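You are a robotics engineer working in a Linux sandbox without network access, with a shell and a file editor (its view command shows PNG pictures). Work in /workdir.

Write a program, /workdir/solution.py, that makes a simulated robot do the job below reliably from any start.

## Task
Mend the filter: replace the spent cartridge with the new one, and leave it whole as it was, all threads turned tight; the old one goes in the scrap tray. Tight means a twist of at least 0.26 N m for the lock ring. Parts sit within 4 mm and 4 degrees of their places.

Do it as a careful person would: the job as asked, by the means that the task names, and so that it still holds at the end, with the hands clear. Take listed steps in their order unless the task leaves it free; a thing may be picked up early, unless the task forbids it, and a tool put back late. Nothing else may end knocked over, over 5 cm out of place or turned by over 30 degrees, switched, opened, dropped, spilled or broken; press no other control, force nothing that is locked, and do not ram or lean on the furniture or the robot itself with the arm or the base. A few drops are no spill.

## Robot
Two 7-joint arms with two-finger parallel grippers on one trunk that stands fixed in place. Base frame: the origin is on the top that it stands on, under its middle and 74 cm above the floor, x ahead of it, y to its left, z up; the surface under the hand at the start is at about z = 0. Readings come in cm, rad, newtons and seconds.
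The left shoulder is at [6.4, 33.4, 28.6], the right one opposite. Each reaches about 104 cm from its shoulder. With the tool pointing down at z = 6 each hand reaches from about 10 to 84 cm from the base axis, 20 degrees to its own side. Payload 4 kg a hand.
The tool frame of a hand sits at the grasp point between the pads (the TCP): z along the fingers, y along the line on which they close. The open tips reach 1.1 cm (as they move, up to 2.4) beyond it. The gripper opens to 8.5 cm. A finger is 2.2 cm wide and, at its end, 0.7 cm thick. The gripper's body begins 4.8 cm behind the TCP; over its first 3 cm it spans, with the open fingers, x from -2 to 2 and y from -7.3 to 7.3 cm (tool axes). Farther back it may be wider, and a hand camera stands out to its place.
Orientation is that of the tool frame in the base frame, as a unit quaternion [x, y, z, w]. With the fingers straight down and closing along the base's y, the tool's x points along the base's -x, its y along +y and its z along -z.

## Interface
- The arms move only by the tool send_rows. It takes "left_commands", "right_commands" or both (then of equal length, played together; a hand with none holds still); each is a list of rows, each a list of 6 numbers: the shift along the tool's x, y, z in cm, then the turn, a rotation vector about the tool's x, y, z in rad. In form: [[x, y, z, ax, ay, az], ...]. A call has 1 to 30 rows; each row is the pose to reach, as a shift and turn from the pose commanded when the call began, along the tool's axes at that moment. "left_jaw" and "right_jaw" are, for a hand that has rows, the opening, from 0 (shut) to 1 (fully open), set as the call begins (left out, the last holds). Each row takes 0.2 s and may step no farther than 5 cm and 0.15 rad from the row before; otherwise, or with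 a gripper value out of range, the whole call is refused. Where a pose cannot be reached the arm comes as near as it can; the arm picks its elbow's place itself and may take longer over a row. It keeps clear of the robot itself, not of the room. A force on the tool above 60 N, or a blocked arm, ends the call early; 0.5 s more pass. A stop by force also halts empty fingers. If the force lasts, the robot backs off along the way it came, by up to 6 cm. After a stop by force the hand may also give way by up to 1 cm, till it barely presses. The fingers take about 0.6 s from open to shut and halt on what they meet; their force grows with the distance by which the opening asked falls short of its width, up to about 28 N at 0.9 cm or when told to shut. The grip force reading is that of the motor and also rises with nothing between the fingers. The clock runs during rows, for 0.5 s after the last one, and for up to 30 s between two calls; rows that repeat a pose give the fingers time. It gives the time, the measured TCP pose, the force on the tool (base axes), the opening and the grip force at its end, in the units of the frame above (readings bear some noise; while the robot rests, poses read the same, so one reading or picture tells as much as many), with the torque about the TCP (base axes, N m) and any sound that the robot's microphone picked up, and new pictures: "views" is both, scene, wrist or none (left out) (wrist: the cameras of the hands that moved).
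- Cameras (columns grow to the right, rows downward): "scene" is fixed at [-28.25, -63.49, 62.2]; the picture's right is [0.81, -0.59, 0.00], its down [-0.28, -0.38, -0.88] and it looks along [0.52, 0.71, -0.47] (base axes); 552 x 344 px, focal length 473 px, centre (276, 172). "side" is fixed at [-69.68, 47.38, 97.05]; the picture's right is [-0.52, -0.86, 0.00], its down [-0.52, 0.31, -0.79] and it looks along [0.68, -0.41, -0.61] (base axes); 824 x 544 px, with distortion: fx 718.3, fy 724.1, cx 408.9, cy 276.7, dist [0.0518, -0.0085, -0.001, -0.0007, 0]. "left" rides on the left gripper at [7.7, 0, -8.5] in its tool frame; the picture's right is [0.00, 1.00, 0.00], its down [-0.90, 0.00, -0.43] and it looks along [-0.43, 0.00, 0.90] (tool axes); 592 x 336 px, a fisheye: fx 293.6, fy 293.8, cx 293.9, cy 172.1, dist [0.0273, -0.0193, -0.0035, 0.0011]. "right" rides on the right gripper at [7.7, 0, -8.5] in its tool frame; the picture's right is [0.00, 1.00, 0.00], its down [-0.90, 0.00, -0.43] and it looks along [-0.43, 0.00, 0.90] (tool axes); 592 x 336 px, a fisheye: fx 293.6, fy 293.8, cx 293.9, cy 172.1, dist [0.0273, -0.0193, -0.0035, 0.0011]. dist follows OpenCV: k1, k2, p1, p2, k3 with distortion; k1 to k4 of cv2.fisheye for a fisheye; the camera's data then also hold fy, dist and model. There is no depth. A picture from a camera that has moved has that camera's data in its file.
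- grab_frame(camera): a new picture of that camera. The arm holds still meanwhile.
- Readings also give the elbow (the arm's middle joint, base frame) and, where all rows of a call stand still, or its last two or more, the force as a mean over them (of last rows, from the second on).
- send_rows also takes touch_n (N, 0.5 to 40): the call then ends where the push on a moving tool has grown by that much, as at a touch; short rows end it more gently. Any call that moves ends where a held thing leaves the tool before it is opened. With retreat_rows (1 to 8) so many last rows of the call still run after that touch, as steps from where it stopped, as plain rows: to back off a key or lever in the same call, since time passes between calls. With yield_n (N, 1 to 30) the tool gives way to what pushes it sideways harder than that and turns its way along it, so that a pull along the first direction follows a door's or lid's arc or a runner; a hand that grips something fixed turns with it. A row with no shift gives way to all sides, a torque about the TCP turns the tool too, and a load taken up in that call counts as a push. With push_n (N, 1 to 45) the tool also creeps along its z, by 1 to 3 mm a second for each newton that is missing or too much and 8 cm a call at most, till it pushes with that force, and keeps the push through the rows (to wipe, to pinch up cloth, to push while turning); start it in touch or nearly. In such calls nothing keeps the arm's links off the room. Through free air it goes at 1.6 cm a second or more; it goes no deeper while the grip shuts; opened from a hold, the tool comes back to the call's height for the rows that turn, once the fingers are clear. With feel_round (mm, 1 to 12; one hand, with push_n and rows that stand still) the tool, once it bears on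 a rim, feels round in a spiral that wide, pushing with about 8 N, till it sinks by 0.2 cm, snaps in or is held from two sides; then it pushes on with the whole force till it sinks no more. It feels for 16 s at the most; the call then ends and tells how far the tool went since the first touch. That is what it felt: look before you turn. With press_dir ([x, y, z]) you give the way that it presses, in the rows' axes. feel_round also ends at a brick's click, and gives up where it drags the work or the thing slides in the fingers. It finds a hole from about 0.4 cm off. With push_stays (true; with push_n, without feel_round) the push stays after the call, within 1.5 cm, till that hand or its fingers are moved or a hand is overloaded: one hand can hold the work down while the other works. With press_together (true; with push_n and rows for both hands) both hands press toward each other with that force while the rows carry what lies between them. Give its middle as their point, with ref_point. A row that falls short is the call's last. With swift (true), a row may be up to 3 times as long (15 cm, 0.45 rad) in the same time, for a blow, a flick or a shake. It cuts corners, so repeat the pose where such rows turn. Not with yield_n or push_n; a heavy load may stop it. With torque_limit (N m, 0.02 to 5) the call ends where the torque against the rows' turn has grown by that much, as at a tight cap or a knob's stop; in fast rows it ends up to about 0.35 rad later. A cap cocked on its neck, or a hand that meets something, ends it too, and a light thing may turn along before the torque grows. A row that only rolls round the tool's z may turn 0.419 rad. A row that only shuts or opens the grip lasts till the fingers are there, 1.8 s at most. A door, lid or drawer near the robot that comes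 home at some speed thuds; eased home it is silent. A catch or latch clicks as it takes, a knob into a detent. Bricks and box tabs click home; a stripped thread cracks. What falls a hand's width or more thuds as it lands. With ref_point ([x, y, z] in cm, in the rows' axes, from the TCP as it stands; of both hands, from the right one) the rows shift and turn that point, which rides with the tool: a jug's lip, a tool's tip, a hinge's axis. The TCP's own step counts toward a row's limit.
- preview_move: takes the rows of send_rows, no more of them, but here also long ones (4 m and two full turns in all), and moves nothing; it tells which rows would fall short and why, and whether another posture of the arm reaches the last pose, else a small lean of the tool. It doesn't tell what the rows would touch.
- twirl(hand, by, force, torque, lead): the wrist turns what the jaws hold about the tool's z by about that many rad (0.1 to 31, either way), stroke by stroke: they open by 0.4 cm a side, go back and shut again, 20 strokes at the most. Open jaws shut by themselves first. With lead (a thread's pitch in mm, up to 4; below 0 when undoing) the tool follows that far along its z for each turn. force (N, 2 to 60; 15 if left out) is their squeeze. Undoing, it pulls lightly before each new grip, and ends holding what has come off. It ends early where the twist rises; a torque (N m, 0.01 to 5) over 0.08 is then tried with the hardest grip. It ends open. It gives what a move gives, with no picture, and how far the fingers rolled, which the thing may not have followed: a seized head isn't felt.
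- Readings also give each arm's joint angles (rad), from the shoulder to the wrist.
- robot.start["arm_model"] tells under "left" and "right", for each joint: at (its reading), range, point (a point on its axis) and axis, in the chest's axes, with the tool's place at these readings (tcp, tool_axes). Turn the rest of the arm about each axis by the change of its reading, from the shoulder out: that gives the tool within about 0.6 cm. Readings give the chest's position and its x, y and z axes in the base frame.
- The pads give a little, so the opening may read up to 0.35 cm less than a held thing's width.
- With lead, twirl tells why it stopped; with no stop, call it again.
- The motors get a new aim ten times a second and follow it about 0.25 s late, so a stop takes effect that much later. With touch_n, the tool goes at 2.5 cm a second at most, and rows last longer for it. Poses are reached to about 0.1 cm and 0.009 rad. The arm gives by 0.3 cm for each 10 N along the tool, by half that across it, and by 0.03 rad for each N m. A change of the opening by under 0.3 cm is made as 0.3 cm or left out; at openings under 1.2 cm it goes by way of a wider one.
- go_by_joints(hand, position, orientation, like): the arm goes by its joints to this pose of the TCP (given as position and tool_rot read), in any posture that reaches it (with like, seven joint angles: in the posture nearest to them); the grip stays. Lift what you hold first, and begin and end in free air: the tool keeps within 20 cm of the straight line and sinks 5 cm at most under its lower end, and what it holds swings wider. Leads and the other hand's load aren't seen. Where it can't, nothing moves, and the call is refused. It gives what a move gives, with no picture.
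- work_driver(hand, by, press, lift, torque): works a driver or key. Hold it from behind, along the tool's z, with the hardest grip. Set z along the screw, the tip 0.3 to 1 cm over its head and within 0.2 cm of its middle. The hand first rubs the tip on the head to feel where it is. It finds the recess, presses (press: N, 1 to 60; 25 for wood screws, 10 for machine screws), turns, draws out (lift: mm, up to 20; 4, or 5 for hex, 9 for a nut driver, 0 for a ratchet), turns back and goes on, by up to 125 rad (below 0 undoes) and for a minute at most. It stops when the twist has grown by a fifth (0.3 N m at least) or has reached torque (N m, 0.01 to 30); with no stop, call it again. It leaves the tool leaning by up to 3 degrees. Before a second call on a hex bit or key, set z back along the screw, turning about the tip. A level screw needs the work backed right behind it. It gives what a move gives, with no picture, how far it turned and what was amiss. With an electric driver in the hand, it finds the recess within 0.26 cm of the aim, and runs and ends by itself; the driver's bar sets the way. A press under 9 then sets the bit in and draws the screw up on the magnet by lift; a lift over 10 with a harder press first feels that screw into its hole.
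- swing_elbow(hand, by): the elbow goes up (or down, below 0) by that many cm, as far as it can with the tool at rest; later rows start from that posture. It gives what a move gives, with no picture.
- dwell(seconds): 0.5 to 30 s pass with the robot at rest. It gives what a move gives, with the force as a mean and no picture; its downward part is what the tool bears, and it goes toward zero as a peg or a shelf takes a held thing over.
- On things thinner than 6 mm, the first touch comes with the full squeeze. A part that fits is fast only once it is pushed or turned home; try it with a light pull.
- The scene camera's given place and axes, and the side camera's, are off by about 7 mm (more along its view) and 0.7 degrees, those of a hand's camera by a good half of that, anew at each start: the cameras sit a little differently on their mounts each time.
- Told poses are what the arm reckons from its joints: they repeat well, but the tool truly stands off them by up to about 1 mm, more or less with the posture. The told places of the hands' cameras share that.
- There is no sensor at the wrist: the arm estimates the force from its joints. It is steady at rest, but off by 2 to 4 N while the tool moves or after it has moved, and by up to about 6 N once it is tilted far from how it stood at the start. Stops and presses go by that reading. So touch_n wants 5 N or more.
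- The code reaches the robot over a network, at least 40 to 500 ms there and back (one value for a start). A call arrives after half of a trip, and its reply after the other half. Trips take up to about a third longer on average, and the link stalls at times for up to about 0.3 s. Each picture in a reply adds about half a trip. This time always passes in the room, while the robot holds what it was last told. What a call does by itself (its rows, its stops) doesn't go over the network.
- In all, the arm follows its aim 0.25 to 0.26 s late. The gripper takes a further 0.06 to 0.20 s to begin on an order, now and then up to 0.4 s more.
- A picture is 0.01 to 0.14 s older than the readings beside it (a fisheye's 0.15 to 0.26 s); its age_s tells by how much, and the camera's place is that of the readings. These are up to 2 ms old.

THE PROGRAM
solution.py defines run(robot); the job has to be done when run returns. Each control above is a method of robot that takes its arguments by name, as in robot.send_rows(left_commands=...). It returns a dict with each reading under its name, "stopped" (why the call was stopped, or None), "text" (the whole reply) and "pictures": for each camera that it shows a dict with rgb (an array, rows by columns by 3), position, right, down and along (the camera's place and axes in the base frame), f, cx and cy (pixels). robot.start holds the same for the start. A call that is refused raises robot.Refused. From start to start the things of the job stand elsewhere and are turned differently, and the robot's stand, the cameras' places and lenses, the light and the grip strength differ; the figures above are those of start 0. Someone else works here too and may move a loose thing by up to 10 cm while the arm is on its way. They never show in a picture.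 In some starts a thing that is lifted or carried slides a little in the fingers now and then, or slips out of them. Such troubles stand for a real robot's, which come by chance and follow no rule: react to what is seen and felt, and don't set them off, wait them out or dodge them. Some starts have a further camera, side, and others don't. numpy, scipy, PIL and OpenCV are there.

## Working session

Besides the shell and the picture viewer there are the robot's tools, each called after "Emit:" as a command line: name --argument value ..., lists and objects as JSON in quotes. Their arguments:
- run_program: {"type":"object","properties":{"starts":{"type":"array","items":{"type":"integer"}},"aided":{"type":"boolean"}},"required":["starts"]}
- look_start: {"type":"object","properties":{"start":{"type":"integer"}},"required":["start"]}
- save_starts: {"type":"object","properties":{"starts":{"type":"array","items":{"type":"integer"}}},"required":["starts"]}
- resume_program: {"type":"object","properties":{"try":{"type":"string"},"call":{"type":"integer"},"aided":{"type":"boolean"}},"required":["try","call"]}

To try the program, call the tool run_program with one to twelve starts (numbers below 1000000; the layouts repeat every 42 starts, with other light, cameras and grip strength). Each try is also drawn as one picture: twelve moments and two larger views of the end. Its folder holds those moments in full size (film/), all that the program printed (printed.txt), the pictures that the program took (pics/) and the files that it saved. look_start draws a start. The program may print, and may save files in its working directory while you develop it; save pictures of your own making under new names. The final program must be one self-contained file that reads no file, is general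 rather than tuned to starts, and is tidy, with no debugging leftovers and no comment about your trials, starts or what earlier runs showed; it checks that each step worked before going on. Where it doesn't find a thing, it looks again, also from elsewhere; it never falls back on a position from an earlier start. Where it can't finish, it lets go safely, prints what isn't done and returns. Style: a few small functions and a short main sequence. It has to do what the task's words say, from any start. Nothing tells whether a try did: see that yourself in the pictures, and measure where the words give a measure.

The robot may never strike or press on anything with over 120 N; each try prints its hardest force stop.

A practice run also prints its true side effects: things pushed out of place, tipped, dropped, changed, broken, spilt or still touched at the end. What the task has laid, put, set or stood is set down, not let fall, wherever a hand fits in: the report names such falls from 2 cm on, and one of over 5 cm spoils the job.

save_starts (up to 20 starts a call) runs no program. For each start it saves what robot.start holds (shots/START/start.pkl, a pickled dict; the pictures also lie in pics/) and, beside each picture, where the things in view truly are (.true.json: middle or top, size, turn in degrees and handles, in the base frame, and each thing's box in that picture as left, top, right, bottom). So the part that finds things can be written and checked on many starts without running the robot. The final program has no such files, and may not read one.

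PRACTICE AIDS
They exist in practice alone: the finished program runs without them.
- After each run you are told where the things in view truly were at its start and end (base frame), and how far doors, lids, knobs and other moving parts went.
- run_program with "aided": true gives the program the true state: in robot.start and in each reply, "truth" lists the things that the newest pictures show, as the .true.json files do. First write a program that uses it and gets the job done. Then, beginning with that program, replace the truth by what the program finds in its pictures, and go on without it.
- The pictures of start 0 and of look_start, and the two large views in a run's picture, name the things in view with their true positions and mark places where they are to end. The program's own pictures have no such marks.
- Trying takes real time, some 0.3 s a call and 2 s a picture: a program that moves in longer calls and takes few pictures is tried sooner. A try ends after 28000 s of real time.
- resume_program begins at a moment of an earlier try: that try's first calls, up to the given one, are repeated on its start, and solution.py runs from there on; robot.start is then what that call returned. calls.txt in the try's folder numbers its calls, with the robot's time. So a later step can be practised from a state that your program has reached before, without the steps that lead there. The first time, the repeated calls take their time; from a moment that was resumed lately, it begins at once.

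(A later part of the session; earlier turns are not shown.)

Emit:
resume_program --try "048_start92" --call 168 --aided true

```text
start 92: the program ran to its end; ended at 609 s after 63 calls; force stops 0; side effects: wf ring is still touched; picture: runs/058_start92/film.png
truly, at the start (base frame, cm): new cartridge middle [15.2, -10.9, 4.3], turned 44.0 degrees; grit sieve middle [16.5, 3.0, 16.6], turned -90.0 degrees; filter lid middle [16.5, 3.0, 18.9], turned -90.0 degrees; scrap top [16.5, 19.5, 0.4], turned -90.0 degrees; leaflet middle [45.6, -6.1, 13.3], turned -84.0 degrees; water filter middle [15.0, 3.0, 8.6], turned -90.0 degrees
truly, at the end (base frame, cm): new cartridge middle [16.1, 1.8, 11.0], turned 118.0 degrees; grit sieve middle [33.9, 24.9, 1.0], turned -90.0 degrees; filter lid middle [26.1, -18.1, 2.0], turned -91.0 degrees; lock ring middle [16.0, 2.1, 16.4], turned 92.0 degrees; spent cartridge middle [16.4, 19.5, 4.7], turned -120.0 degrees; scrap top [16.5, 19.5, 0.4], turned -90.0 degrees; water filter middle [14.8, 1.8, 8.6], turned -91.0 degrees; scrap tray middle [16.5, 19.5, 1.3], turned -90.0 degrees; leaflet middle [45.6, -6.1, 13.3], turned -84.0 degrees; leaflet middle [47.9, 57.0, 13.3], turned -90.0 degrees; pusher middle [28.0, 56.0, 4.5], turned -90.0 degrees; strainer basket middle [25.0, 44.5, 3.7], turned -90.0 degrees
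0.2 0 dz 0.00 ring [16.5  3.  13.7] 0 cart [16.5  3.1 11. ] F [-0.1 -2.5  1.2]
0.2 90 dz 1.19 ring [16.5  3.1 14.9] 0 cart [16.4  2.8 11. ] F [ 0.3 -2.2  3.1]
    feel: dz 0.01 ring [16.4  2.8 13.7] 0 cart [16.5  2.7 11. ] 6s stopped in row 4 (right hand): it sank and bears again, or is held from two sides; the commanded pose is now the measured one
0.3 180 dz 1.14 ring [16.2  3.1 14.9] 0 cart [16.3  2.3 11. ] F [-0.3 -1.4 -1. ]
    feel: dz 0.01 ring [16.3  2.3 13.7] 0 cart [16.3  2.2 11. ] 17s stopped in row 4 (right hand): it sank and bears again, or is held from two sides; the commanded pose is now the measured one
0.3 270 dz 1.17 ring [16.6  2.8 14.9] 0 cart [16.2  1.8 11. ] F [-0.3 -0.3  3.7]
    feel: dz 1.14 ring [16.5  2.  14.9] 0 cart [16.1  1.7 11. ] 17s 
0.45 0 dz 2.45 ring [16.9  3.1 16.2] 1 cart [16.1  1.7 11. ] F [ 0.2 -0.8 -1.1]
    feel: dz 1.10 ring [16.7  2.8 14.8] 2 cart [16.2  1.7 11. ] 5s stopped in row 4 (right hand): it sank and bears again, or is held from two sides; the commanded pose is now the measured one
0.45 90 dz 2.46 ring [16.4  3.5 16.2] 1 cart [16.2  1.8 11. ] F [1.2 0.4 0.4]
    feel: dz 1.11 ring [16.4  2.7 14.9] 1 cart [16.2  1.8 11. ] 16s stopped in row 4 (right hand): it sank and bears again, or is held from two sides; the commanded pose is now the measured one
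0.6 180 dz 1.13 ring [16.   2.9 14.9] 1 cart [16.2  1.8 11. ] F [ 1.3 -2.1  1.4]
    feel: dz 1.08 ring [16.1  2.2 14.8] 1 cart [16.2  1.7 11. ] 17s 
0.6 270 dz 1.11 ring [16.6  2.5 14.9] 1 cart [16.2  1.7 11. ] F [ 0.9 -2.5  0.4]
    feel: dz 1.07 ring [16.1  2.1 14.8] 1 cart [16.1  1.8 11. ] 17s
```

```bash
cd /workdir; cat mk.sh; wc -l src/*; cat src/1_head.py src/3_plan.py src/4_hand.py
```

```text
#!/bin/bash
cd /workdir; cat src/[1-8]_*.py > core.py
if [ "$1" = final ]; then cp core.py solution.py; else cat core.py src/9_debug.py $1 > solution.py; fi
python -c "import ast;ast.parse(open('solution.py').read())"; rm -f log.txt
  119 src/1_head.py
  246 src/2_vision.py
   64 src/3_plan.py
  146 src/4_hand.py
  133 src/5_scene.py
  383 src/6_job.py
   91 src/9_debug.py
 1182 total
"""Replaces the cartridge of a water filter.

The lid, the sieve and the lock ring are laid aside, the spent cartridge goes into the scrap tray,
the new one goes in, and the filter is put together again with its ring turned tight.
All things are found with the hands' cameras. Lengths are in cm, yaws and turns in degrees, leans in rad.
"""
import contextlib
import functools
import itertools
from collections import namedtuple

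import cv2
import numpy as np
from scipy import ndimage
from scipy.optimize import least_squares
from scipy.signal import fftconvolve
from scipy.spatial.transform import Rotation as Rot


class Part(namedtuple('Part', 'name colour radius edge wall seat grip width period spokes band', defaults=[None] * 5)):
    """A round part; it is the same part whether upright or lying. Heights count from its underside.

    edge, wall: top and depth of its widest outline.    seat: height of its underside in the filter.
    grip, width: height of the TCP and width held.      period: turns that make no odds.
    spokes: the marks that show its turn.               band: the colour by which it is known when lying.
    """

    @property
    def lying(self):
        return self.band is not None

    def __eq__(self, other):
        return self.name == other.name

    def __hash__(self):
        return hash(self.name)


Colour = namedtuple('Colour', 'warm red spread')
Spokes = namedtuple('Spokes', 'count height start end beside contrast')
Way = namedtuple('Way', 'part hand yaw lean width opening goal end_yaw')

PALE, BLUE, BROWN = Colour(-0.4, -0.03, 0.2), Colour(-1.1, 0.04, 0.5), Colour(0.21, -0.16, 0.16)
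CYAN, DRAB = Colour(-1.25, -0.4, 0.37), Colour(0.0, -0.07, 0.12)
BODY = Part('filter', PALE, 7.4, 17.2, 0, 0)
LID = Part('lid', PALE, 7.42, 1.0, 0, 16.9, 4.3, 2.95, 360)
SIEVE = Part('sieve', PALE, 7.4, 2.0, 0.3, 15.6, 3.1, 1.76, 60, Spokes(6, 0.3, 1.8, 5.0, 0.4, 0.01))
RING = Part('lock ring', BLUE, 3.0, 1.8, 0, 12.4, 2.2, 5.9, 30)
NEW = Part('new cartridge', PALE, 2.45, 7.0, 0.3, 6.7, 9.7, 1.0, 180, Spokes(2, 8.6, -1.2, 1.2, 1.0, 0.035))
SPENT = NEW._replace(name='spent cartridge', colour=BROWN, period=30)
TOPPLED = {part: Part(part.name, part.colour, 4.5, 4.4, 0, 13.2, 2.3, 4.15, 30, band=band)
           for part, band in ((NEW, CYAN), (SPENT, DRAB))}
KNOB_TOP, TAB_LENGTH, CARTRIDGE_MIDDLE = 4.0, 3.0, 4.3
INNER_FLOOR, TRAY_FLOOR, TRAY_RIM = 12.1, 0.4, 2.5
THREAD_LENGTH, THREAD_PITCH_MM, TIGHT_NM = 0.45, 3, 0.26

ASIDE, TRAY, FILTER = 'aside', 'in the scrap tray', 'in the filter'
AHEAD, MEETING = np.array([20.0, 0.0, 36.0]), np.array([30.0, 0.0, 50.0])
CLEAR, TRAVEL, HIGH = 23.0, 30.0, 36.0
OPEN, PLAY = 8.5, 1.8
UP, UPRIGHT, DOWN = np.array([0.0, 0.0, 1.0]), (0, 0, 0), Rot.from_quat([0, 1, 0, 0])


class Trouble(Exception):
    """A step did not work."""


# ---------------------------------------------------------------- geometry

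def at(xy, z):
    return np.array([xy[0], xy[1], z], float)


def heading(degrees):
    return np.array([np.cos(np.radians(degrees)), np.sin(np.radians(degrees)), 0.0])


def wrap(angle, period=360.0):
    return (angle + period / 2) % period - period / 2


def from_place(xy, points):
    return np.hypot(points[..., 0] - xy[0], points[..., 1] - xy[1])


def level(centre, half, cell, z):
    """A square grid of points in a level plane."""
    steps = np.arange(-half, half + cell / 2, cell)
    x, y = np.meshgrid(centre[0] + steps, centre[1] + steps, indexing='ij')
    return np.stack([x, y, np.full_like(x, z)], -1)


def about_vertical(degrees):
    return Rot.from_euler('z', degrees, degrees=True)


def tilt(pose):
    """A pose holds the middle of a part's underside, the two components of its lean, and its turn."""
    return Rot.from_rotvec([pose[3], pose[4], 0])


def lean_of(axis):
    """The rotation vector that takes the vertical to this axis."""
    side = np.cross(UP, axis)
    return side * np.arctan2(np.linalg.norm(side), axis[2]) / max(np.linalg.norm(side), 1e-9)


def tool_rotation(yaw, lean):
    """Fingers down, leant by a rotation vector, then turned by yaw about the vertical."""
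    return about_vertical(yaw) * Rot.from_rotvec(lean) * DOWN


def backward(yaw, lean):
    return -tool_rotation(yaw, lean).apply(UP)


def grip_height(part, lean):
    """A leaning hand grips higher, so that its lower fingertip stays clear."""
    return part.grip + 2 * abs(lean[0]) + 0.7 * abs(lean[1])


# ---------------------------------------------------------------- room on the table

CELL, LAYERS = 0.5, (0, 5, 12)
TABLE = level((15, 0), 42, CELL, 0)


def clearance(bare):
    """How far each cell of the table lies within a large bare area."""
    labels, _ = ndimage.label(ndimage.binary_closing(bare, np.ones((2, 2))))
    large = (np.bincount(labels.ravel()) * CELL ** 2 > 300)[labels] & (labels > 0)
    return (ndimage.distance_transform_edt(large) - ndimage.distance_transform_edt(~large)) * CELL


def hand_shape(opening):
    """Points on the outside of a hand in its tool frame: fingertips, knuckles, camera and wrist."""
    half = [(x, opening / 2 + 0.7, 1.5) for x in (1.1, -1.1)]
    half += [(x, y, -4.5) for x in (2, -2) for y in (0, opening / 2 + 3)]
    half += [(0, 7.3, -6.5), (9.8, 0, -6.5), (8.5, 2.5, -6.5)]
    half += [(x, y, z) for x, y in ((4.6, 4.6), (0, 7.3), (-4.6, 4.6), (-6.3, 0)) for z in (-8.5, -16)]
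    return np.array(sorted({(x, y * side, z) for x, y, z in half for side in (1, -1)}))


class Plan:
    """The table from above: how far it is to the nearest thing that reaches up to each of three heights.
    The parts count by their known poses, all else by where two pictures show no table."""

    def __init__(self, views, hands, poses):
        self.poses = poses
        bare = np.where(TABLE[..., 1] < 0, *(is_wood(view.sample(TABLE)) for view in views))
        layers = [clearance(bare)]
        for part in (BODY, NEW):
            bare |= from_place(poses[part], TABLE) < part.radius + 3
        for z in LAYERS[1:]:
            behind = np.array([view.sample(TABLE + UP * z) for view in views])
            bare |= (is_wood(behind) | is_red(behind)).any(0)
            layers.append(clearance(bare))
        self.free = np.array(layers)
        self.block((0, 0), 7.0)
        for hand in hands:
            self.block(hand.shoulder, 9.5)

    def block(self, xy, radius):
        self.free = np.minimum(self.free, from_place(xy, TABLE) - radius)

    def distance(self, points, but):
        """How far it is from each point to the nearest thing at its height, other than this part."""
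        x, y, z = np.moveaxis(points - TABLE[0, 0], -1, 0)
        gaps = [np.where(z < pose[2] + part.edge + 0.7, from_place(pose, points) - part.radius, np.inf)
                for part, pose in self.poses.items() if part.name != but.name]
        cells = [np.digitize(z, LAYERS[1:]), x / CELL, y / CELL]
        return np.min(gaps + [ndimage.map_coordinates(self.free, cells, order=1, cval=-9)], 0)

    def spots(self, part):
        """Where the part could be laid, and how much is to spare round it."""
        points = TABLE[::2, ::2].reshape(-1, 3)
        spare = self.distance(points, part) - max(part.radius, 4.5)
        return points[spare > 0.5], spare[spare > 0.5]

    def room(self, part, places, yaw, lean, opening):
        """How far the hand stays from other things when it holds the part at these places."""
        shape = tool_rotation(yaw, lean).apply(hand_shape(opening)) + UP * grip_height(part, lean)
        return np.where(places[:, 2] > 5, np.inf, self.distance(places[:, None] + shape, part).min(1))


# ---------------------------------------------------------------- one arm

class Hand:
    """One arm, moved in the base frame. Both hands share the newest readings."""

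    def __init__(self, robot, name, readings):
        self.robot, self.name, self.readings = robot, name, readings
        self.side = 1 if name == 'left' else -1
        self.shoulder = np.add(readings['chest position'], readings['arm_model'][name]['point'][1])
        self.mount, self.wood = np.zeros(6), None

    def read(self, what):
        return np.array(self.readings[self.name + '_' + what], float)

    @property
    def position(self):
        return self.read('position')

    @property
    def rotation(self):
        return Rot.from_quat(self.read('tool_rot'))

    @property
    def width(self):
        return float(self.read('width'))

    @property
    def lean(self):
        return about_vertical(-self.yaw).apply(lean_of(-self.rotation.apply(UP)))

    @property
    def yaw(self):
        """The turn about the vertical, counted on past a half turn as the wrist joint has it."""
        x = (Rot.from_rotvec(-lean_of(-self.rotation.apply(UP))) * self.rotation).apply([-1, 0, 0])
        rough = self.bearing(self.position) + self.side * (180 - np.degrees(self.read('joint angles')[6]))
        return rough + wrap(np.degrees(np.arctan2(x[1], x[0])) - rough)

    def bearing(self, points):
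        return np.degrees(np.arctan2(points[..., 1] - self.shoulder[1], points[..., 0] - self.shoulder[0]))

    def wind(self, points, yaw):
        """How far the wrist joint is wound from the middle of its range at these poses."""
        return self.side * (yaw - self.bearing(points)) - 180

    def strain(self, points, yaw):
        """Zero where the arm works with ease; it grows toward the ends of its reach and of the wrist's turn."""
        stretch = np.maximum(np.abs(from_place(self.shoulder, points) - 44.5) - 18.5, 0)
        wind = np.abs(self.wind(points, yaw))
        return stretch + np.maximum(wind - 140, 0) / 15 + 99 * (wind > 165)

    def call(self, method, **options):
        try:
            self.readings.update(getattr(self.robot, method)(**options))
        except self.robot.Refused as refusal:
            raise Trouble(f'{method} was refused: {refusal}') from None
        return self.readings['stopped']

    def look(self):
        self.call('grab_frame', camera=self.name)
        view = View(self.readings['pictures'][self.name], self.mount, self.wood)
        self.wood = view.wood
        return view

    def send(self, rows, jaw=None, **options):
        options[self.name + '_commands'] = np.array(rows, float).tolist()
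        if jaw is not None:
            options[self.name + '_jaw'] = min(jaw / OPEN, 1.0)
        return self.call('send_rows', **options)

    def rows_to(self, poses):
        back = self.rotation.inv()
        return np.array([np.r_[back.apply(p[:3] - self.position), (back * tool_rotation(p[3], p[4:])).as_rotvec()]
                         for p in poses])

    def line_to(self, end, step, turn_step, start=None):
        """Poses (position, yaw, lean) in steps along a straight way."""
        start = np.r_[self.position, self.yaw, self.lean] if start is None else start
        way = end - start
        turn = np.radians(abs(way[3])) + np.linalg.norm(way[4:])
        count = int(max(np.linalg.norm(way[:3]) / step, turn / turn_step)) + 1
        return [start + way * (i + 1) / count for i in range(count)]

    def reaches(self, poses):
        """Whether the arm could go through these poses from where it stands."""
        path = [None]
        for pose in poses:
            path += self.line_to(pose, 99, 2.0, path[-1])
        try:
            reply = self.robot.preview_move(**{self.name + '_commands': self.rows_to(path[1:]).tolist()})
        except self.robot.Refused:
            return False
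        return reply['text'].startswith('every row is in reach')

    def move(self, position, yaw=None, lean=UPRIGHT, step=3.0, **options):
        """Goes straight to a pose; gives the reason if it was stopped on the way."""
        poses = self.line_to(np.r_[position, self.yaw if yaw is None else yaw, lean], step, 0.13)
        for first in range(0, len(poses), 22):
            stretch = poses[first:first + 22]
            stop = self.send(self.rows_to(stretch + stretch[-1:] * 2), **options)
            if stop or np.linalg.norm(self.position - stretch[-1][:3]) > 1.5:
                return stop or 'the pose is out of reach'
        return None

    def go(self, *pose, **options):
        stop = self.move(*pose, **options)
        if stop:
            raise Trouble(stop)

    def grip(self, width):
        self.send([[0] * 6] * 3, width)

    def back_off(self, z):
        """Draws back along the fingers, or else straight up, to this height or at least clear of the things."""
        for way in (backward(self.yaw, self.lean), UP):
            rise = z - self.position[2]
            stop = rise > 0.5 and self.move(self.position + way * rise / max(way[2], 0.7), None, self.lean)
            if not stop or self.position[2] > min(z - 3, CLEAR):
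                return
        raise Trouble(stop)

    def let_go(self):
        """Lowers what the fingers may hold till it rests, opens them and draws back."""
        if self.width > 0.5 and self.read('finger_force') > 10:
            self.move(at(self.position, 2), None, self.lean, step=0.5, touch_n=7)
        if self.width < OPEN - 0.5:
            self.grip(self.width + PLAY)
            self.back_off(max(TRAVEL, self.position[2] + 5))
            self.grip(OPEN)
        self.back_off(TRAVEL)

    def swing(self, position, yaw, lean=UPRIGHT):
        """Goes to a pose high above the table, with the elbow put back over the arm's line."""
        self.back_off(HIGH)
        like = [-self.side * np.radians(self.bearing(position)), 0.2, 0, 1.6, 0, 1.3,
                -np.radians(self.wind(position, yaw))]
        stop = self.call('go_by_joints', hand=self.name, position=position.tolist(),
                         orientation=tool_rotation(yaw, lean).as_quat().tolist(), like=list(map(float, like)))
        if stop:
            raise Trouble(stop)

    def park(self):
        aside = np.array([34.0, self.side * 48, 44])
        if np.linalg.norm(self.position - aside) > 3:
            self.swing(aside, self.side * 100)
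```

```bash
cd /workdir; cat src/5_scene.py src/6_job.py src/9_debug.py; cat sub.py
```

```text
# ---------------------------------------------------------------- knowing where things are

class Scene:
    """The two hands, and what their pictures have told of the things."""

    def __init__(self, robot):
        readings = dict(robot.start)
        self.right, self.left = self.hands = [Hand(robot, name, readings) for name in ('right', 'left')]
        self.busy, self.plan, self.tray = self.right, None, None
        self.poses, self.first_turns, self.snags = {}, {}, []
        self.winds = itertools.cycle((-70, 20, 100))

    def other(self, hand):
        return self.left if hand is self.right else self.right

    def take(self, hand, position, yaw, lean=UPRIGHT):
        """Brings one hand over the table and the other out of its way."""
        self.other(hand).park()
        self.busy = hand
        hand.swing(position, yaw, lean)

    def views_of(self, place, hands=None):
        """Pictures of a place, first from above it and then from all round."""
        hands = hands or [self.busy, self.other(self.busy)]
        spots = [place[:3]] * 2 + [place[:3] + heading(angle) * 15 for angle in (135, -135, -45, 45, 180, 0)]
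        for spot, hand in itertools.product(spots, hands):
            bearing = hand.bearing(spot)
            above = at(hand.shoulder + heading(bearing) * np.clip(from_place(hand.shoulder, spot), 30, 52), HIGH)
            try:
                self.take(hand, above, bearing + hand.side * (next(self.winds) + 180))
            except Trouble:
                continue
            yield hand.look()

    def calibrate(self, hand):
        """Looks over this hand's half of the table, and sets its camera right on the outline of the lid."""
        self.take(hand, np.array([AHEAD[0], hand.side * 17, 42]), 0, (0, 0.44, 0))
        overview = hand.look()
        for view in itertools.chain([overview], self.views_of(at(AHEAD, 0), [hand])):
            lid = recognise(view, LID, AHEAD, 25, LID.seat)
            if lid is None:
                continue
            self.take(hand, at(lid, HIGH), hand.side * 10)
            views = [hand.look()]
            for z, yaw in ((25, 10), (25, 100), (25, 190), (HIGH, 190)):
                hand.go(at(lid, z), hand.side * yaw)
                views.append(hand.look())
            found, share = fit(views, LID, np.r_[at(lid, LID.seat), np.zeros(8)],
                               (2, 2, 0, 0, 0, 0.4, 0.4, 0.8, 0.01, 0.01, 0.01), (1.5, 1, 0.5, 0.25, 0.15))
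            if share > 0.7:
                hand.mount = found[5:]
                overview.set_mount(hand.mount)
                self.note(LID, np.r_[found[:5], 0])
                return overview
        raise Trouble('the filter was not found')

    def survey(self):
        overviews = [self.calibrate(hand) for hand in self.hands]
        self.find_tray(overviews)
        self.seek(NEW, overviews)
        self.plan = Plan(overviews, self.hands, self.poses)

    def note(self, part, pose):
        """A seated part also tells where the filter is, and how that part is to be turned in the end."""
        self.poses[part] = pose
        if abs(pose[2] - part.seat) < 0.3 and not part.lying:
            self.poses[BODY] = np.r_[pose[:2], np.zeros(4)]
            self.first_turns.setdefault(NEW if part is SPENT else part, pose[5])

    def find_tray(self, views=()):
        near = self.poses[BODY] if self.tray is None else self.tray
        for view in itertools.chain(views, self.views_of(near)):
            tray = locate_tray(view, near)
            if tray is not None:
                self.tray = tray
                return
        raise Trouble('the scrap tray was not found')

    def regions(self, part):
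        """Where a part may be (place, radius, height), the likeliest first."""
        body = self.poses[BODY]
        if part not in self.poses:
            return [(body, 36, 0)] if part is NEW else [(body, 12, part.seat)]
        last = self.poses[part]
        if part is BODY:
            return [(last, 20, 0)]
        heights = (part.seat, part.seat + 1.5, BODY.edge) + (INNER_FLOOR,) * (part.radius < 5)
        in_filter = [(body, 6, z) for z in heights if from_place(body, last) < BODY.radius + part.radius + 3]
        if part.lying:
            return [(last, 24, 0)] + in_filter[:1]
        return [(last, 12, last[2])] + in_filter + [(last, 24, 0), (last, 24, 1.5)]

    def seek(self, part, views=()):
        """Looks for a part in these views, and then from elsewhere. Gives it as it is found: upright or lying."""
        body = self.poses[BODY]
        forms = [part, TOPPLED[part]] if part in TOPPLED and part in self.poses else [part]
        for view in itertools.chain(views, self.views_of(self.poses.get(part, body))):
            for form, region in ((form, region) for form in forms for region in self.regions(form)):
                pose = recognise(view, form, *region)
                if pose is not None and (pose[2] > form.seat - 0.6 or from_place(body, pose) > BODY.radius):
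                    self.note(form, pose)
                    return form
        raise Trouble(f'the {part.name} was not found')

    def see(self, hand, part, close=False):
        """Takes the part's pose anew from where the hand stands. From close by, the fingers hide its turn."""
        before = self.poses[part]
        pose = locate(hand.look(), part, before, 3, before[2])
        if pose is None:
            raise Trouble(f'the {part.name} is not where it was')
        if close or np.isnan(pose[5]):
            pose[5] = before[5]
        self.note(part, pose)
        return pose

    def goals(self, part, where):
        """The places for the part's underside, and how much is to spare round each."""
        if where == ASIDE:
            return self.plan.spots(part)
        seat = at(self.poses[BODY], TRAVEL - 5 if part.lying else part.seat + THREAD_LENGTH * (part is RING))
        return np.array([self.tray if where == TRAY else seat]), np.array([np.inf])

    def lies(self, part, where):
        """Whether the part was last seen to lie properly there."""
        pose = self.poses[part]
        if where == ASIDE:
            return pose[2] < 0.3 and self.plan.distance(pose[None, :3], part)[0] > part.radius - 1
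        if where == TRAY:
            return pose[2] < 1 and from_place(self.tray, pose) < (2.5 if part.lying else 4)
        seat = self.goals(part, FILTER)[0][0]
        return from_place(seat, pose) < 0.35 and abs(pose[2] - seat[2]) < 0.5 and tilt(pose).magnitude() < 0.05


# ---------------------------------------------------------------- choosing hand, grip and place

def grips(part, turn, where):
    """Yaws at which the fingers can take the part, each with the width, the skew and the drawback of that grip."""
    if part.lying:
        return [(turn + k, part.width, 0, 0) for k in range(-720, 361, 360 if where == FILTER else 180)]
    if part in (NEW, SPENT):
        by_faces = [(turn + k + skew, part.width, skew, abs(skew) / 10)
                    for k in range(-540, 361, 180) for skew in range(-45, 46, 15)]
        return by_faces + [(turn + k, TAB_LENGTH, 0, 1) for k in range(-450, 271, 180)]
    return [(yaw, part.width, 0, 0) for yaw in range(-255, 256, 30)]


def leans(part, pose):
    """The hand may lean away from what stands near, unless it has a thread to undo."""
    if part is RING and pose[2] > 5:
        return [UPRIGHT]
    angles = (0, 0.2, -0.2, 0.4, -0.4)
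    return [(roll, pitch, 0) for roll in (angles if part.lying else [0]) for pitch in angles]


def grip_pose(way, pose):
    """Where the TCP goes, and how the hand leans, to take a part that lies so."""
    lean = about_vertical(-way.yaw).apply(tilt(pose).as_rotvec()) + way.lean
    return pose[:3] + tilt(pose).apply(UP) * grip_height(way.part, way.lean), lean


def worth(room):
    """What so much room round the hand is worth: little beyond 3 cm, and a lack of it weighs heavily."""
    return np.minimum(room, 3) + 3 * np.minimum(room - 0.5, 0)


def ways(scene, part, where):
    """Ways to bring the part there: the roomiest and easiest first, and those that have snagged last."""
    pose, (goals, spare) = scene.poses[part], scene.goals(part, where)
    turn = wrap(scene.first_turns.get(part, 0) - pose[5], part.period) if where == FILTER else 0
    changes = np.array([change for change in range(-180, 181, 30) if change % part.period == 0])
    room_at_goals = functools.cache(lambda *hold: np.minimum(scene.plan.room(part, goals, *hold), spare))
    ranked = []
    for hand, grip, lean in itertools.product(scene.hands, grips(part, pose[5], where), leans(part, pose)):
        yaw, width, skew, drawback = grip
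        drawback += hand.strain(pose, yaw) + (part is RING and hand is scene.left)
        drawback += 7 * sum(snag.hand is hand and abs(snag.yaw - yaw) < 20 for snag in scene.snags)
        if drawback > 15 or not len(goals):
            continue
        opening, ends = width + PLAY + abs(skew) / 25, yaw - skew + turn + changes
        merit = worth(np.array([room_at_goals(round(end) % 360, lean, width + PLAY) for end in ends]))
        merit += worth(scene.plan.room(part, pose[None, :3], yaw, lean, opening)) - hand.strain(goals, ends[:, None])
        merit -= from_place(pose, goals) / 30 + abs(changes)[:, None] / 200 + abs(yaw) / 1000
        end, goal = np.unravel_index(np.argmax(merit), merit.shape)
        ranked.append((merit.max() - drawback - 12 * np.linalg.norm(lean),
                       Way(part, hand, yaw, lean, width, opening, goals[goal], ends[end])))
    return [way for merit, way in sorted(ranked, key=lambda entry: -entry[0]) if merit > -60]


def choose(scene, part, where):
    """The best way that the arm can go, or None. Its hand is left above the filter."""
    for rank, way in enumerate(ways(scene, part, where)):
        hand, home = way.hand, at(scene.poses[BODY], HIGH)
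        yaw = way.end_yaw if where == FILTER else way.yaw
        yaw -= hand.side * (hand.wind(home, yaw) - np.clip(hand.wind(home, yaw), -150, 150))
        point, lean = grip_pose(way, scene.poses[part])
        above = np.r_[point + backward(way.yaw, lean) * (TRAVEL - point[2]), way.yaw, lean]
        path = [np.r_[home, yaw, UPRIGHT], above, np.r_[point, way.yaw, lean], above]
        path += [np.r_[at(way.goal, z), way.end_yaw, way.lean] for z in (TRAVEL, way.goal[2] + part.grip)]
        if rank == 0 or hand.reaches(path):
            scene.take(hand, home, yaw)
            if hand.reaches(path):
                return way
            hand.park()
    return None


def prepare(scene, part, where):
    """The next move of the part, with its goal seen anew. It goes by way of a free spot on the table
    if no hand can bring it there at once, or if it has toppled and may lean on something."""
    may_lean = part.lying and where == FILTER and not scene.lies(part, ASIDE)
    way = (not may_lean and choose(scene, part, where)) or choose(scene, part, ASIDE)
    if way is None:
        raise Trouble(f'no hand can take the {part.name}')
    if way.goal[2] == 0:
        return way
    if where == TRAY:
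        scene.find_tray([way.hand.look()])
    else:
        scene.seek(SIEVE if part is LID else BODY, [way.hand.look()])
    goal = scene.goals(part, where)[0][0]
    if scene.busy is not way.hand or from_place(way.goal, goal) > 1.5:
        raise Trouble(f'the place for the {part.name} has moved')
    return way._replace(goal=goal)


# ---------------------------------------------------------------- moving a part

def reach_for(scene, way):
    """Comes down over the part, looking again on the way, until the fingers stand round its grip."""
    part, hand, planned = way.part, way.hand, scene.poses[way.part]
    point, lean = grip_pose(way, planned)
    hand.go(point + backward(way.yaw, lean) * max(TRAVEL - point[2], 12), way.yaw, lean, jaw=OPEN)
    for gap in (7, 0) if part.lying else (7, 3.2, 0):
        pose = scene.see(hand, part, close=gap == 0)
        turned = part.spokes and abs(wrap(pose[5] - planned[5], 360 / part.spokes.count)) > 6
        if from_place(planned, pose) > (2.5 if part.lying else 1.5) or turned:
            raise Trouble(f'the {part.name} has moved')
        point, lean = grip_pose(way, pose)
        point += backward(way.yaw, lean) * gap
        stop = hand.move(point, way.yaw, lean, jaw=OPEN if gap == 7 else way.opening,
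                         step=2 if gap else 0.5, touch_n=12 if gap else 8)
        if np.linalg.norm(hand.position - point) > (2.2 if part.lying else 0.6):
            scene.snags.append(way)
            raise Trouble(stop or f'the {part.name} is out of reach')


def holds(way):
    return abs(way.hand.width - way.width) < 0.35


def check_hold(way):
    if not holds(way):
        raise Trouble(f'the {way.part.name} is not in the fingers')


def grasp(way):
    way.hand.grip(0)
    check_hold(way)


def clearing(part, place):
    """How far a part has to rise from this place to be free of what is round it."""
    return 9.0 if part.edge > 5 and place[2] > 5 else 3.0


def pick(scene, way):
    """Takes the part, undoes its thread if it sits on one, and lifts it clear."""
    reach_for(scene, way)
    grasp(way)
    hand, pose = way.hand, scene.poses[way.part]
    if way.part is RING and from_place(scene.poses[BODY], pose) < 1 and abs(pose[2] - RING.seat) < 1:
        twirl(hand, -1, 'come off')
        grasp(way)
    out = UP if pose[2] > 5 else backward(hand.yaw, hand.lean)
    hand.go(hand.position + out * clearing(way.part, pose), None, hand.lean, step=0.5, touch_n=12)


def hang(way):
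    """The way from the held part's underside to the TCP; the part may have slid in the fingers."""
    usual = UP * grip_height(way.part, way.lean)
    expected = way.hand.position - usual
    pose, share = fit([way.hand.look()], way.part, np.r_[expected, 0, 0], (0.1, 0.1, 0.6, 0, 0))
    slid = (pose[:3] - expected) * (share > 0.4 and not way.part.lying)
    return usual - np.where(np.abs(slid) > 0.25, slid, 0)


def is_upturned(way):
    """Whether the ring in the fingers shows its hollow side."""
    pose = np.r_[way.hand.position - hang(way), 0, 0]
    return np.median(unevenness(way.hand.look(), RING, pose)) > 0.22


def set_down(scene, way):
    """Carries the held part over its goal and lowers it till it touches; tells whether it came down on it."""
    part, hand, attitude = way.part, way.hand, (way.end_yaw, way.lean)
    hand.back_off(TRAVEL)
    check_hold(way)
    hand.go(at(way.goal, TRAVEL), *attitude)
    end, slack = way.goal + hang(way), 2.5 if part.lying else 1.2
    stop = hand.move(end + UP * clearing(part, way.goal), *attitude, step=2, touch_n=12)
    for _ in range(0 if stop else 3):
        check_hold(way)
        stop = hand.move(end - UP * 1.2, *attitude, step=0.4, touch_n=7, yield_n=4)
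        if hand.position[2] < end[2] + slack:
            break
    check_hold(way)
    scene.poses[part] = np.r_[way.goal + hand.position - end, 0, 0, 0]
    return stop and abs(hand.position[2] - end[2]) < slack


def take_over(scene, way):
    """Shuts the fingers on the part that the other hand holds, and draws that hand away."""
    grasp(way)
    scene.busy, holder = way.hand, scene.other(way.hand)
    holder.grip(OPEN)
    holder.move(holder.position + backward(holder.yaw, holder.lean) * 10, None, holder.lean)
    return way


def turn_upright(scene, way):
    """Turns the toppled new cartridge upright in the air, where the other hand takes it by its tab."""
    holder, taker = way.hand, scene.other(way.hand)
    holder.back_off(HIGH)
    check_hold(way)
    holder.go(AHEAD, holder.side * 180)
    holder.go(at((AHEAD[0], holder.side * -10), HIGH), holder.side * 250, (0, way.lean[1] - np.pi / 2, 0))
    place = holder.position - UP * CARTRIDGE_MIDDLE
    for yaw in (100, 190, 10):
        taker.swing(place + UP * 22, taker.side * yaw)
        pose = recognise(taker.look(), NEW, place, 3, place[2])
        if pose is None:
            continue
        scene.note(NEW, pose)
        for onward in (way for way in ways(scene, NEW, FILTER) if way.hand is taker):
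            reach_for(scene, onward)
            return take_over(scene, onward)
    raise Trouble('the other hand cannot take the new cartridge')


def turn_over(scene, way):
    """Holds the upturned ring out to the side, where the other hand takes it from its top."""
    holder, taker = way.hand, scene.other(way.hand)
    holder.back_off(HIGH)
    holder.go(AHEAD, holder.side * 180)
    holder.go(MEETING, holder.side * 270, (0, way.lean[1] - np.pi / 2, 0))
    check_hold(way)
    out, lean = heading(taker.side * 90), (holder.side * np.pi / 2, 0, 0)
    point = holder.position + out * (grip_height(RING, way.lean) + RING.grip - RING.edge)
    taker.go(point + out * 8, 0, lean)
    taker.go(point, 0, lean, step=0.5, touch_n=12)
    return take_over(scene, way._replace(hand=taker, yaw=0, lean=UPRIGHT, end_yaw=0))


def put_back(scene, way, source):
    """After a failed move: sets the part down where it came from, or notes where it was lost."""
    scene.other(way.hand).let_go()
    scene.other(way.hand).park()
    if not holds(way):
        scene.poses[way.part] = np.r_[way.hand.position[:2], np.zeros(4)]
        return
    if way.goal[2] == 0:
        scene.plan.block(way.goal, 2)
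    way.hand.move(at(way.hand.position, max(way.hand.position[2], TRAVEL)), None, way.hand.lean)
    set_down(scene, way._replace(goal=source, end_yaw=way.yaw))


def carry(scene, way):
    """Brings the picked part to its goal, lets go and looks at it. Gives the part as it lies there."""
    source = scene.poses[way.part][:3]
    try:
        if way.part.lying and way.goal[2] > 5:
            way = turn_upright(scene, way)
        elif way.part is RING and way.goal[2] > 5 and is_upturned(way):
            way = turn_over(scene, way)
        scene.other(way.hand).park()
        if not set_down(scene, way):
            raise Trouble(f'the {way.part.name} did not come down in its place')
    except Trouble:
        put_back(scene, way, source)
        raise
    scene.poses[way.part][:3] = way.goal
    way.hand.grip(way.width + PLAY)
    way.hand.back_off(way.hand.position[2] + 7)
    way.hand.grip(OPEN)
    scene.see(way.hand, way.part)
    return way.part


def transfer(scene, part, where):
    """Moves a part until it is seen to lie where it should. What fell into the filter is set in anew."""
    form, scene.snags = part if part in scene.poses else scene.seek(part), []
    for _ in range(8):
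        try:
            if where == FILTER or not scene.lies(form, where):
                way = prepare(scene, form, where)
                pick(scene, way)
                form = carry(scene, way)
            if scene.lies(form, where):
                return
        except Trouble as trouble:
            print(f'Looking again: {trouble}')
            scene.busy.let_go()
            form = scene.seek(part)
    if not scene.lies(form, where):
        raise Trouble(f'the {part.name} could not be put {where}')


# ---------------------------------------------------------------- the thread

def twirl(hand, sense, ending, **options):
    """Runs the ring along its thread until the robot tells of this ending."""
    for _ in range(3):
        stop = hand.call('twirl', hand=hand.name, by=20 * sense, force=30, lead=THREAD_PITCH_MM * sense, **options)
        if stop and ending in stop:
            return
    raise Trouble(stop or 'the ring turns without end')


def brace(hand, body, azimuth):
    """Holds the filter down with the shut fingertips on its rim."""
    out, yaw, lean = heading(azimuth), azimuth - 90, (-0.44, 0, 0)
    tip = at(body, BODY.edge) + out * (BODY.radius - 0.2) + backward(yaw, lean) * 2.4
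    hand.swing(tip + out * 14 + UP * 18, 0)
    for away, above in ((12, 14), (1.5, 4), (0, 1.5)):
        hand.go(tip + out * away + UP * above, yaw, lean, jaw=0)
    if not hand.move(tip - UP * 1.5, yaw, lean, step=0.3, touch_n=6):
        raise Trouble('the rim of the filter was not felt')
    hand.send([[0] * 6] * 8, push_n=35, push_stays=True, press_dir=hand.rotation.inv().apply(-UP).tolist())


def unbrace(hand):
    hand.move(hand.position + UP * 4, None, hand.lean)
    hand.park()
    hand.grip(OPEN)


def stroke(way):
    """Grips the ring, turns on by 30 degrees in short steps and goes back open. Gives the mean twist."""
    hand, home, idle = way.hand, way.hand.position, way.hand.read('torque')[2]
    grasp(way)
    twists = []
    for _ in range(9):
        hand.send([[0, 0, 0, 0, 0, 0.0195 * (i + 1)] for i in range(3)])
        twists.append(hand.read('torque')[2] - idle)
    hand.grip(way.opening)
    hand.go(home, way.yaw)
    return np.mean(twists)


def screw_home(scene, way):
    """Runs the ring down, then turns it on while the other hand holds the filter. Gives the twist that it bore."""
    scene.take(way.hand, at(scene.poses[BODY], HIGH), way.yaw)
    reach_for(scene, way)
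    grasp(way)
    twirl(way.hand, 1, 'rose', torque=0.15)
    way.hand.let_go()
    scene.poses[RING][2] = RING.seat
    scene.take(way.hand, at(scene.poses[BODY], HIGH), way.yaw)
    reach_for(scene, way)
    brace(scene.other(way.hand), scene.poses[BODY], way.yaw)
    twists = [stroke(way)]
    while len(twists) < 3 and twists[-1] < 3 * TIGHT_NM:
        twists.append(stroke(way))
    return np.mean(twists[-2:])


def tighten(scene):
    """Screws the ring home until its twist is well over what is asked."""
    way = Way(RING, scene.right, 50, UPRIGHT, RING.width, RING.width + PLAY, None, None)
    for _ in range(3):
        try:
            twist = screw_home(scene, way)
        except Trouble as trouble:
            print(f'Trying again: {trouble}')
            twist = 0
        way.hand.grip(way.opening)
        unbrace(scene.left)
        way.hand.let_go()
        if twist > 1.3 * TIGHT_NM:
            return
        scene.seek(RING)
        if not scene.lies(RING, FILTER):
            transfer(scene, RING, FILTER)
    raise Trouble('the ring did not get tight')


# ---------------------------------------------------------------- the job

STEPS = [('find the things', Scene.survey),
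         ('lay the lid aside', transfer, LID, ASIDE),
         ('lay the sieve aside', transfer, SIEVE, ASIDE),
         ('undo the lock ring', transfer, RING, ASIDE),
         ('put the spent cartridge in the tray', transfer, SPENT, TRAY),
         ('put the new cartridge in', transfer, NEW, FILTER),
         ('put the lock ring on', transfer, RING, FILTER),
         ('turn the lock ring tight', tighten),
         ('put the sieve back', transfer, SIEVE, FILTER),
         ('put the lid back', transfer, LID, FILTER)]


def run(robot):
    scene = Scene(robot)
    for done, (_, step, *arguments) in enumerate(STEPS):
        try:
            step(scene, *arguments)
        except Trouble as trouble:
            print(f'Stopped: {trouble}. Not done:', '; '.join(what for what, *_ in STEPS[done:]))
            break
    else:
        print('The filter is mended.')
    for hand in (scene.busy, scene.other(scene.busy)):
        with contextlib.suppress(Trouble):
            hand.let_go()
            hand.park()

# ---------------------------------------------------------------- development logging
import pickle, sys, time, re, os
np.set_printoptions(precision=2, suppress=True, linewidth=200)
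_TRUE = {'lid': ('filter lid', 2.0), 'sieve': ('grit sieve', 1.0), 'lock ring': ('lock ring', 0.9), 'new cartridge': ('new cartridge', 4.3), 'spent cartridge': ('spent cartridge', 4.3), 'filter': ('water filter', 8.6)}
_D = {'n': 0, 'T': {}, 'log': open('log.txt', 'w'), 'rd': None}
def _log(*a): print('%6.1f' % _D['rd']['time'], *a, file=_D['log'], flush=True)
def _true(part):
    n, half = _TRUE[part.name]; t = _D['T'].get(n)
    if not t: return None
    c = np.array(t['centre']) - UP * (2.2 if part.lying else half)
    if part is BODY: c = c + heading(t['yaw'] + 90) * 1.5
    return c, t
_call = Hand.call
def _c(self, method, **o):
    _D['rd'] = self.readings
    s = _call(self, method, **o)
    if s or method == 'twirl': _log('  stop', method, self.name, self.position, 'w', self.width, (s or '')[:90], self.readings.get('fingers rolled') if method == 'twirl' else '')
    return s
Hand.call = _c
_look = Hand.look
def _l(self):
    v = _look(self); _D['n'] += 1
    pic = dict(v.picture); rgb = pic.pop('rgb'); truth = self.readings.get('truth') or []
    _D['T'] = {t['name']: t for t in truth}
    f = sys._getframe(1); tag = f.f_code.co_name; part = f.f_locals.get('part') or getattr(f.f_locals.get('way'), 'part', None)
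    name = 'v%03d_%s_%s_%s' % (_D['n'], self.name, tag.replace('_', ''), part.name[:3] if part else 'x')
    pickle.dump({'pic': pic, 'png': cv2.imencode('.png', rgb)[1], 'p': self.position, 'q': self.rotation.as_quat(), 'yaw': self.yaw, 'truth': truth, 'w': self.width, 'hand': self.name, 'mount': self.mount, 'wood': self.wood}, open(name + '.pkl', 'wb'))
    return v
Hand.look = _l
_let = Hand.let_go
def _lg(self):
    if self.width > 0.5 and self.read('finger_force') > 3: _log('  LETGO', self.name, self.position, 'w', self.width, 'force', self.read('finger_force'))
    _let(self)
Hand.let_go = _lg
_note = Scene.note
def _n(self, part, pose):
    _note(self, part, pose); t = _true(part)
    _log('  v%03d' % _D['n'], part.name[:3] + ('-lying' if part.lying else ''), pose[:3], 'tilt %.0f turn %.0f' % (np.degrees(tilt(pose).magnitude()), pose[5]), *(('err', pose[:3] - t[0], 'tilt', t[1]['tilt'], 'yaw', t[1]['yaw'], 'BAD' * int(np.linalg.norm(pose[:3] - t[0]) > 0.5)) if t else ()))
Scene.note = _n
_reaches = Hand.reaches
def _r(self, poses):
    _D['pv'] = _D.get('pv', 0) + 1
    return _reaches(self, poses)
Hand.reaches = _r
_choose = choose
def choose(scene, part, where):
    _D['pv'] = 0; w = _choose(scene, part, where)
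    if w:
        room = min(scene.plan.room(part, scene.poses[part][None, :3], w.yaw, w.lean, w.opening)[0], scene.plan.room(part, w.goal[None], w.end_yaw, w.lean, w.opening)[0])
        _log('WAY', part.name, where, w.hand.name, 'yaw', w.yaw, w.end_yaw, 'pitch', '0' if not any(w.lean) else '%g,%g' % w.lean[:2], 'w', w.width, 'goal', w.goal, 'room %.1f' % room, 'previews', _D['pv'])
    else: _log('NOWAY', part.name, where, _D['pv'])
    return w
_hang = hang
def hang(way):
    h = _hang(way); t = _true(way.part); g = UP * grip_height(way.part, way.lean)
    _log('  hang', way.part.name[:3], 'used', (g - h).round(2) + 0., *(('true', t[0] - way.hand.position + g, t[1]['tilt']) if t else ()))
    return h
_stroke = stroke
def stroke(way):
    t = _stroke(way); _log('TWISTS %.2f' % t); return t
# emulated slips (practice only): DROPS = [(part name, goal kind, segment, fraction)]
DROPS = []
_move = Hand.move
def _m(self, position, yaw=None, lean=UPRIGHT, step=3.0, **options):
    f = sys._getframe(1); names = []; part = way = None
    while f:
        names.append(f.f_code.co_name)
        if f.f_code.co_name in ('pick', 'set_down') and part is None: way = f.f_locals['way']; part = way.part; top = f.f_code.co_name
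        f = f.f_back
    if DROPS and part is not None and 'reach_for' not in names:
        if top == 'pick': _D['seg'] = 0
        else: _D['seg'] = _D.get('seg', 0) + 1
        name, to_filter, seg, frac = DROPS[0]
        if part.name.startswith(name) and (way.goal[2] > 5) == to_filter and seg == _D['seg']:
            DROPS.pop(0); y0 = self.yaw; l0 = self.lean
            p = self.position + (position - self.position) * frac
            self.go(p, y0 + ((y0 if yaw is None else yaw) - y0) * frac, l0)
            d = (position - p); d = d / max(np.linalg.norm(d), 1e-6) * min(np.linalg.norm(d), 6)
            self.send(self.rows_to([np.r_[p + d * k / 3, self.yaw, l0] for k in (1, 2, 3)]), self.width + 1.0)
            self.grip(0); _log('  DROPPED', part.name, p)
            return 'the held thing left the tool (emulated)'
    return _move(self, position, yaw, lean, step, **options)
Hand.move = _m
_init = Scene.__init__
PLANS = {}
def _i(self, robot):
    _init(self, robot)
    key = int(re.findall(r'start(\d+)', os.getcwd())[-1]) if re.findall(r'start(\d+)', os.getcwd()) else None
    DROPS.extend(PLANS.get(key, PLANS.get('all', [])))
Scene.__init__ = _i
def sub(f,a,b):
    f='/workdir/src/'+[n for n in __import__('os').listdir('/workdir/src') if n.startswith(str(f))][0]
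    s=open(f).read(); assert s.count(a)==1,(f,a,s.count(a)); open(f,'w').write(s.replace(a,b))
```

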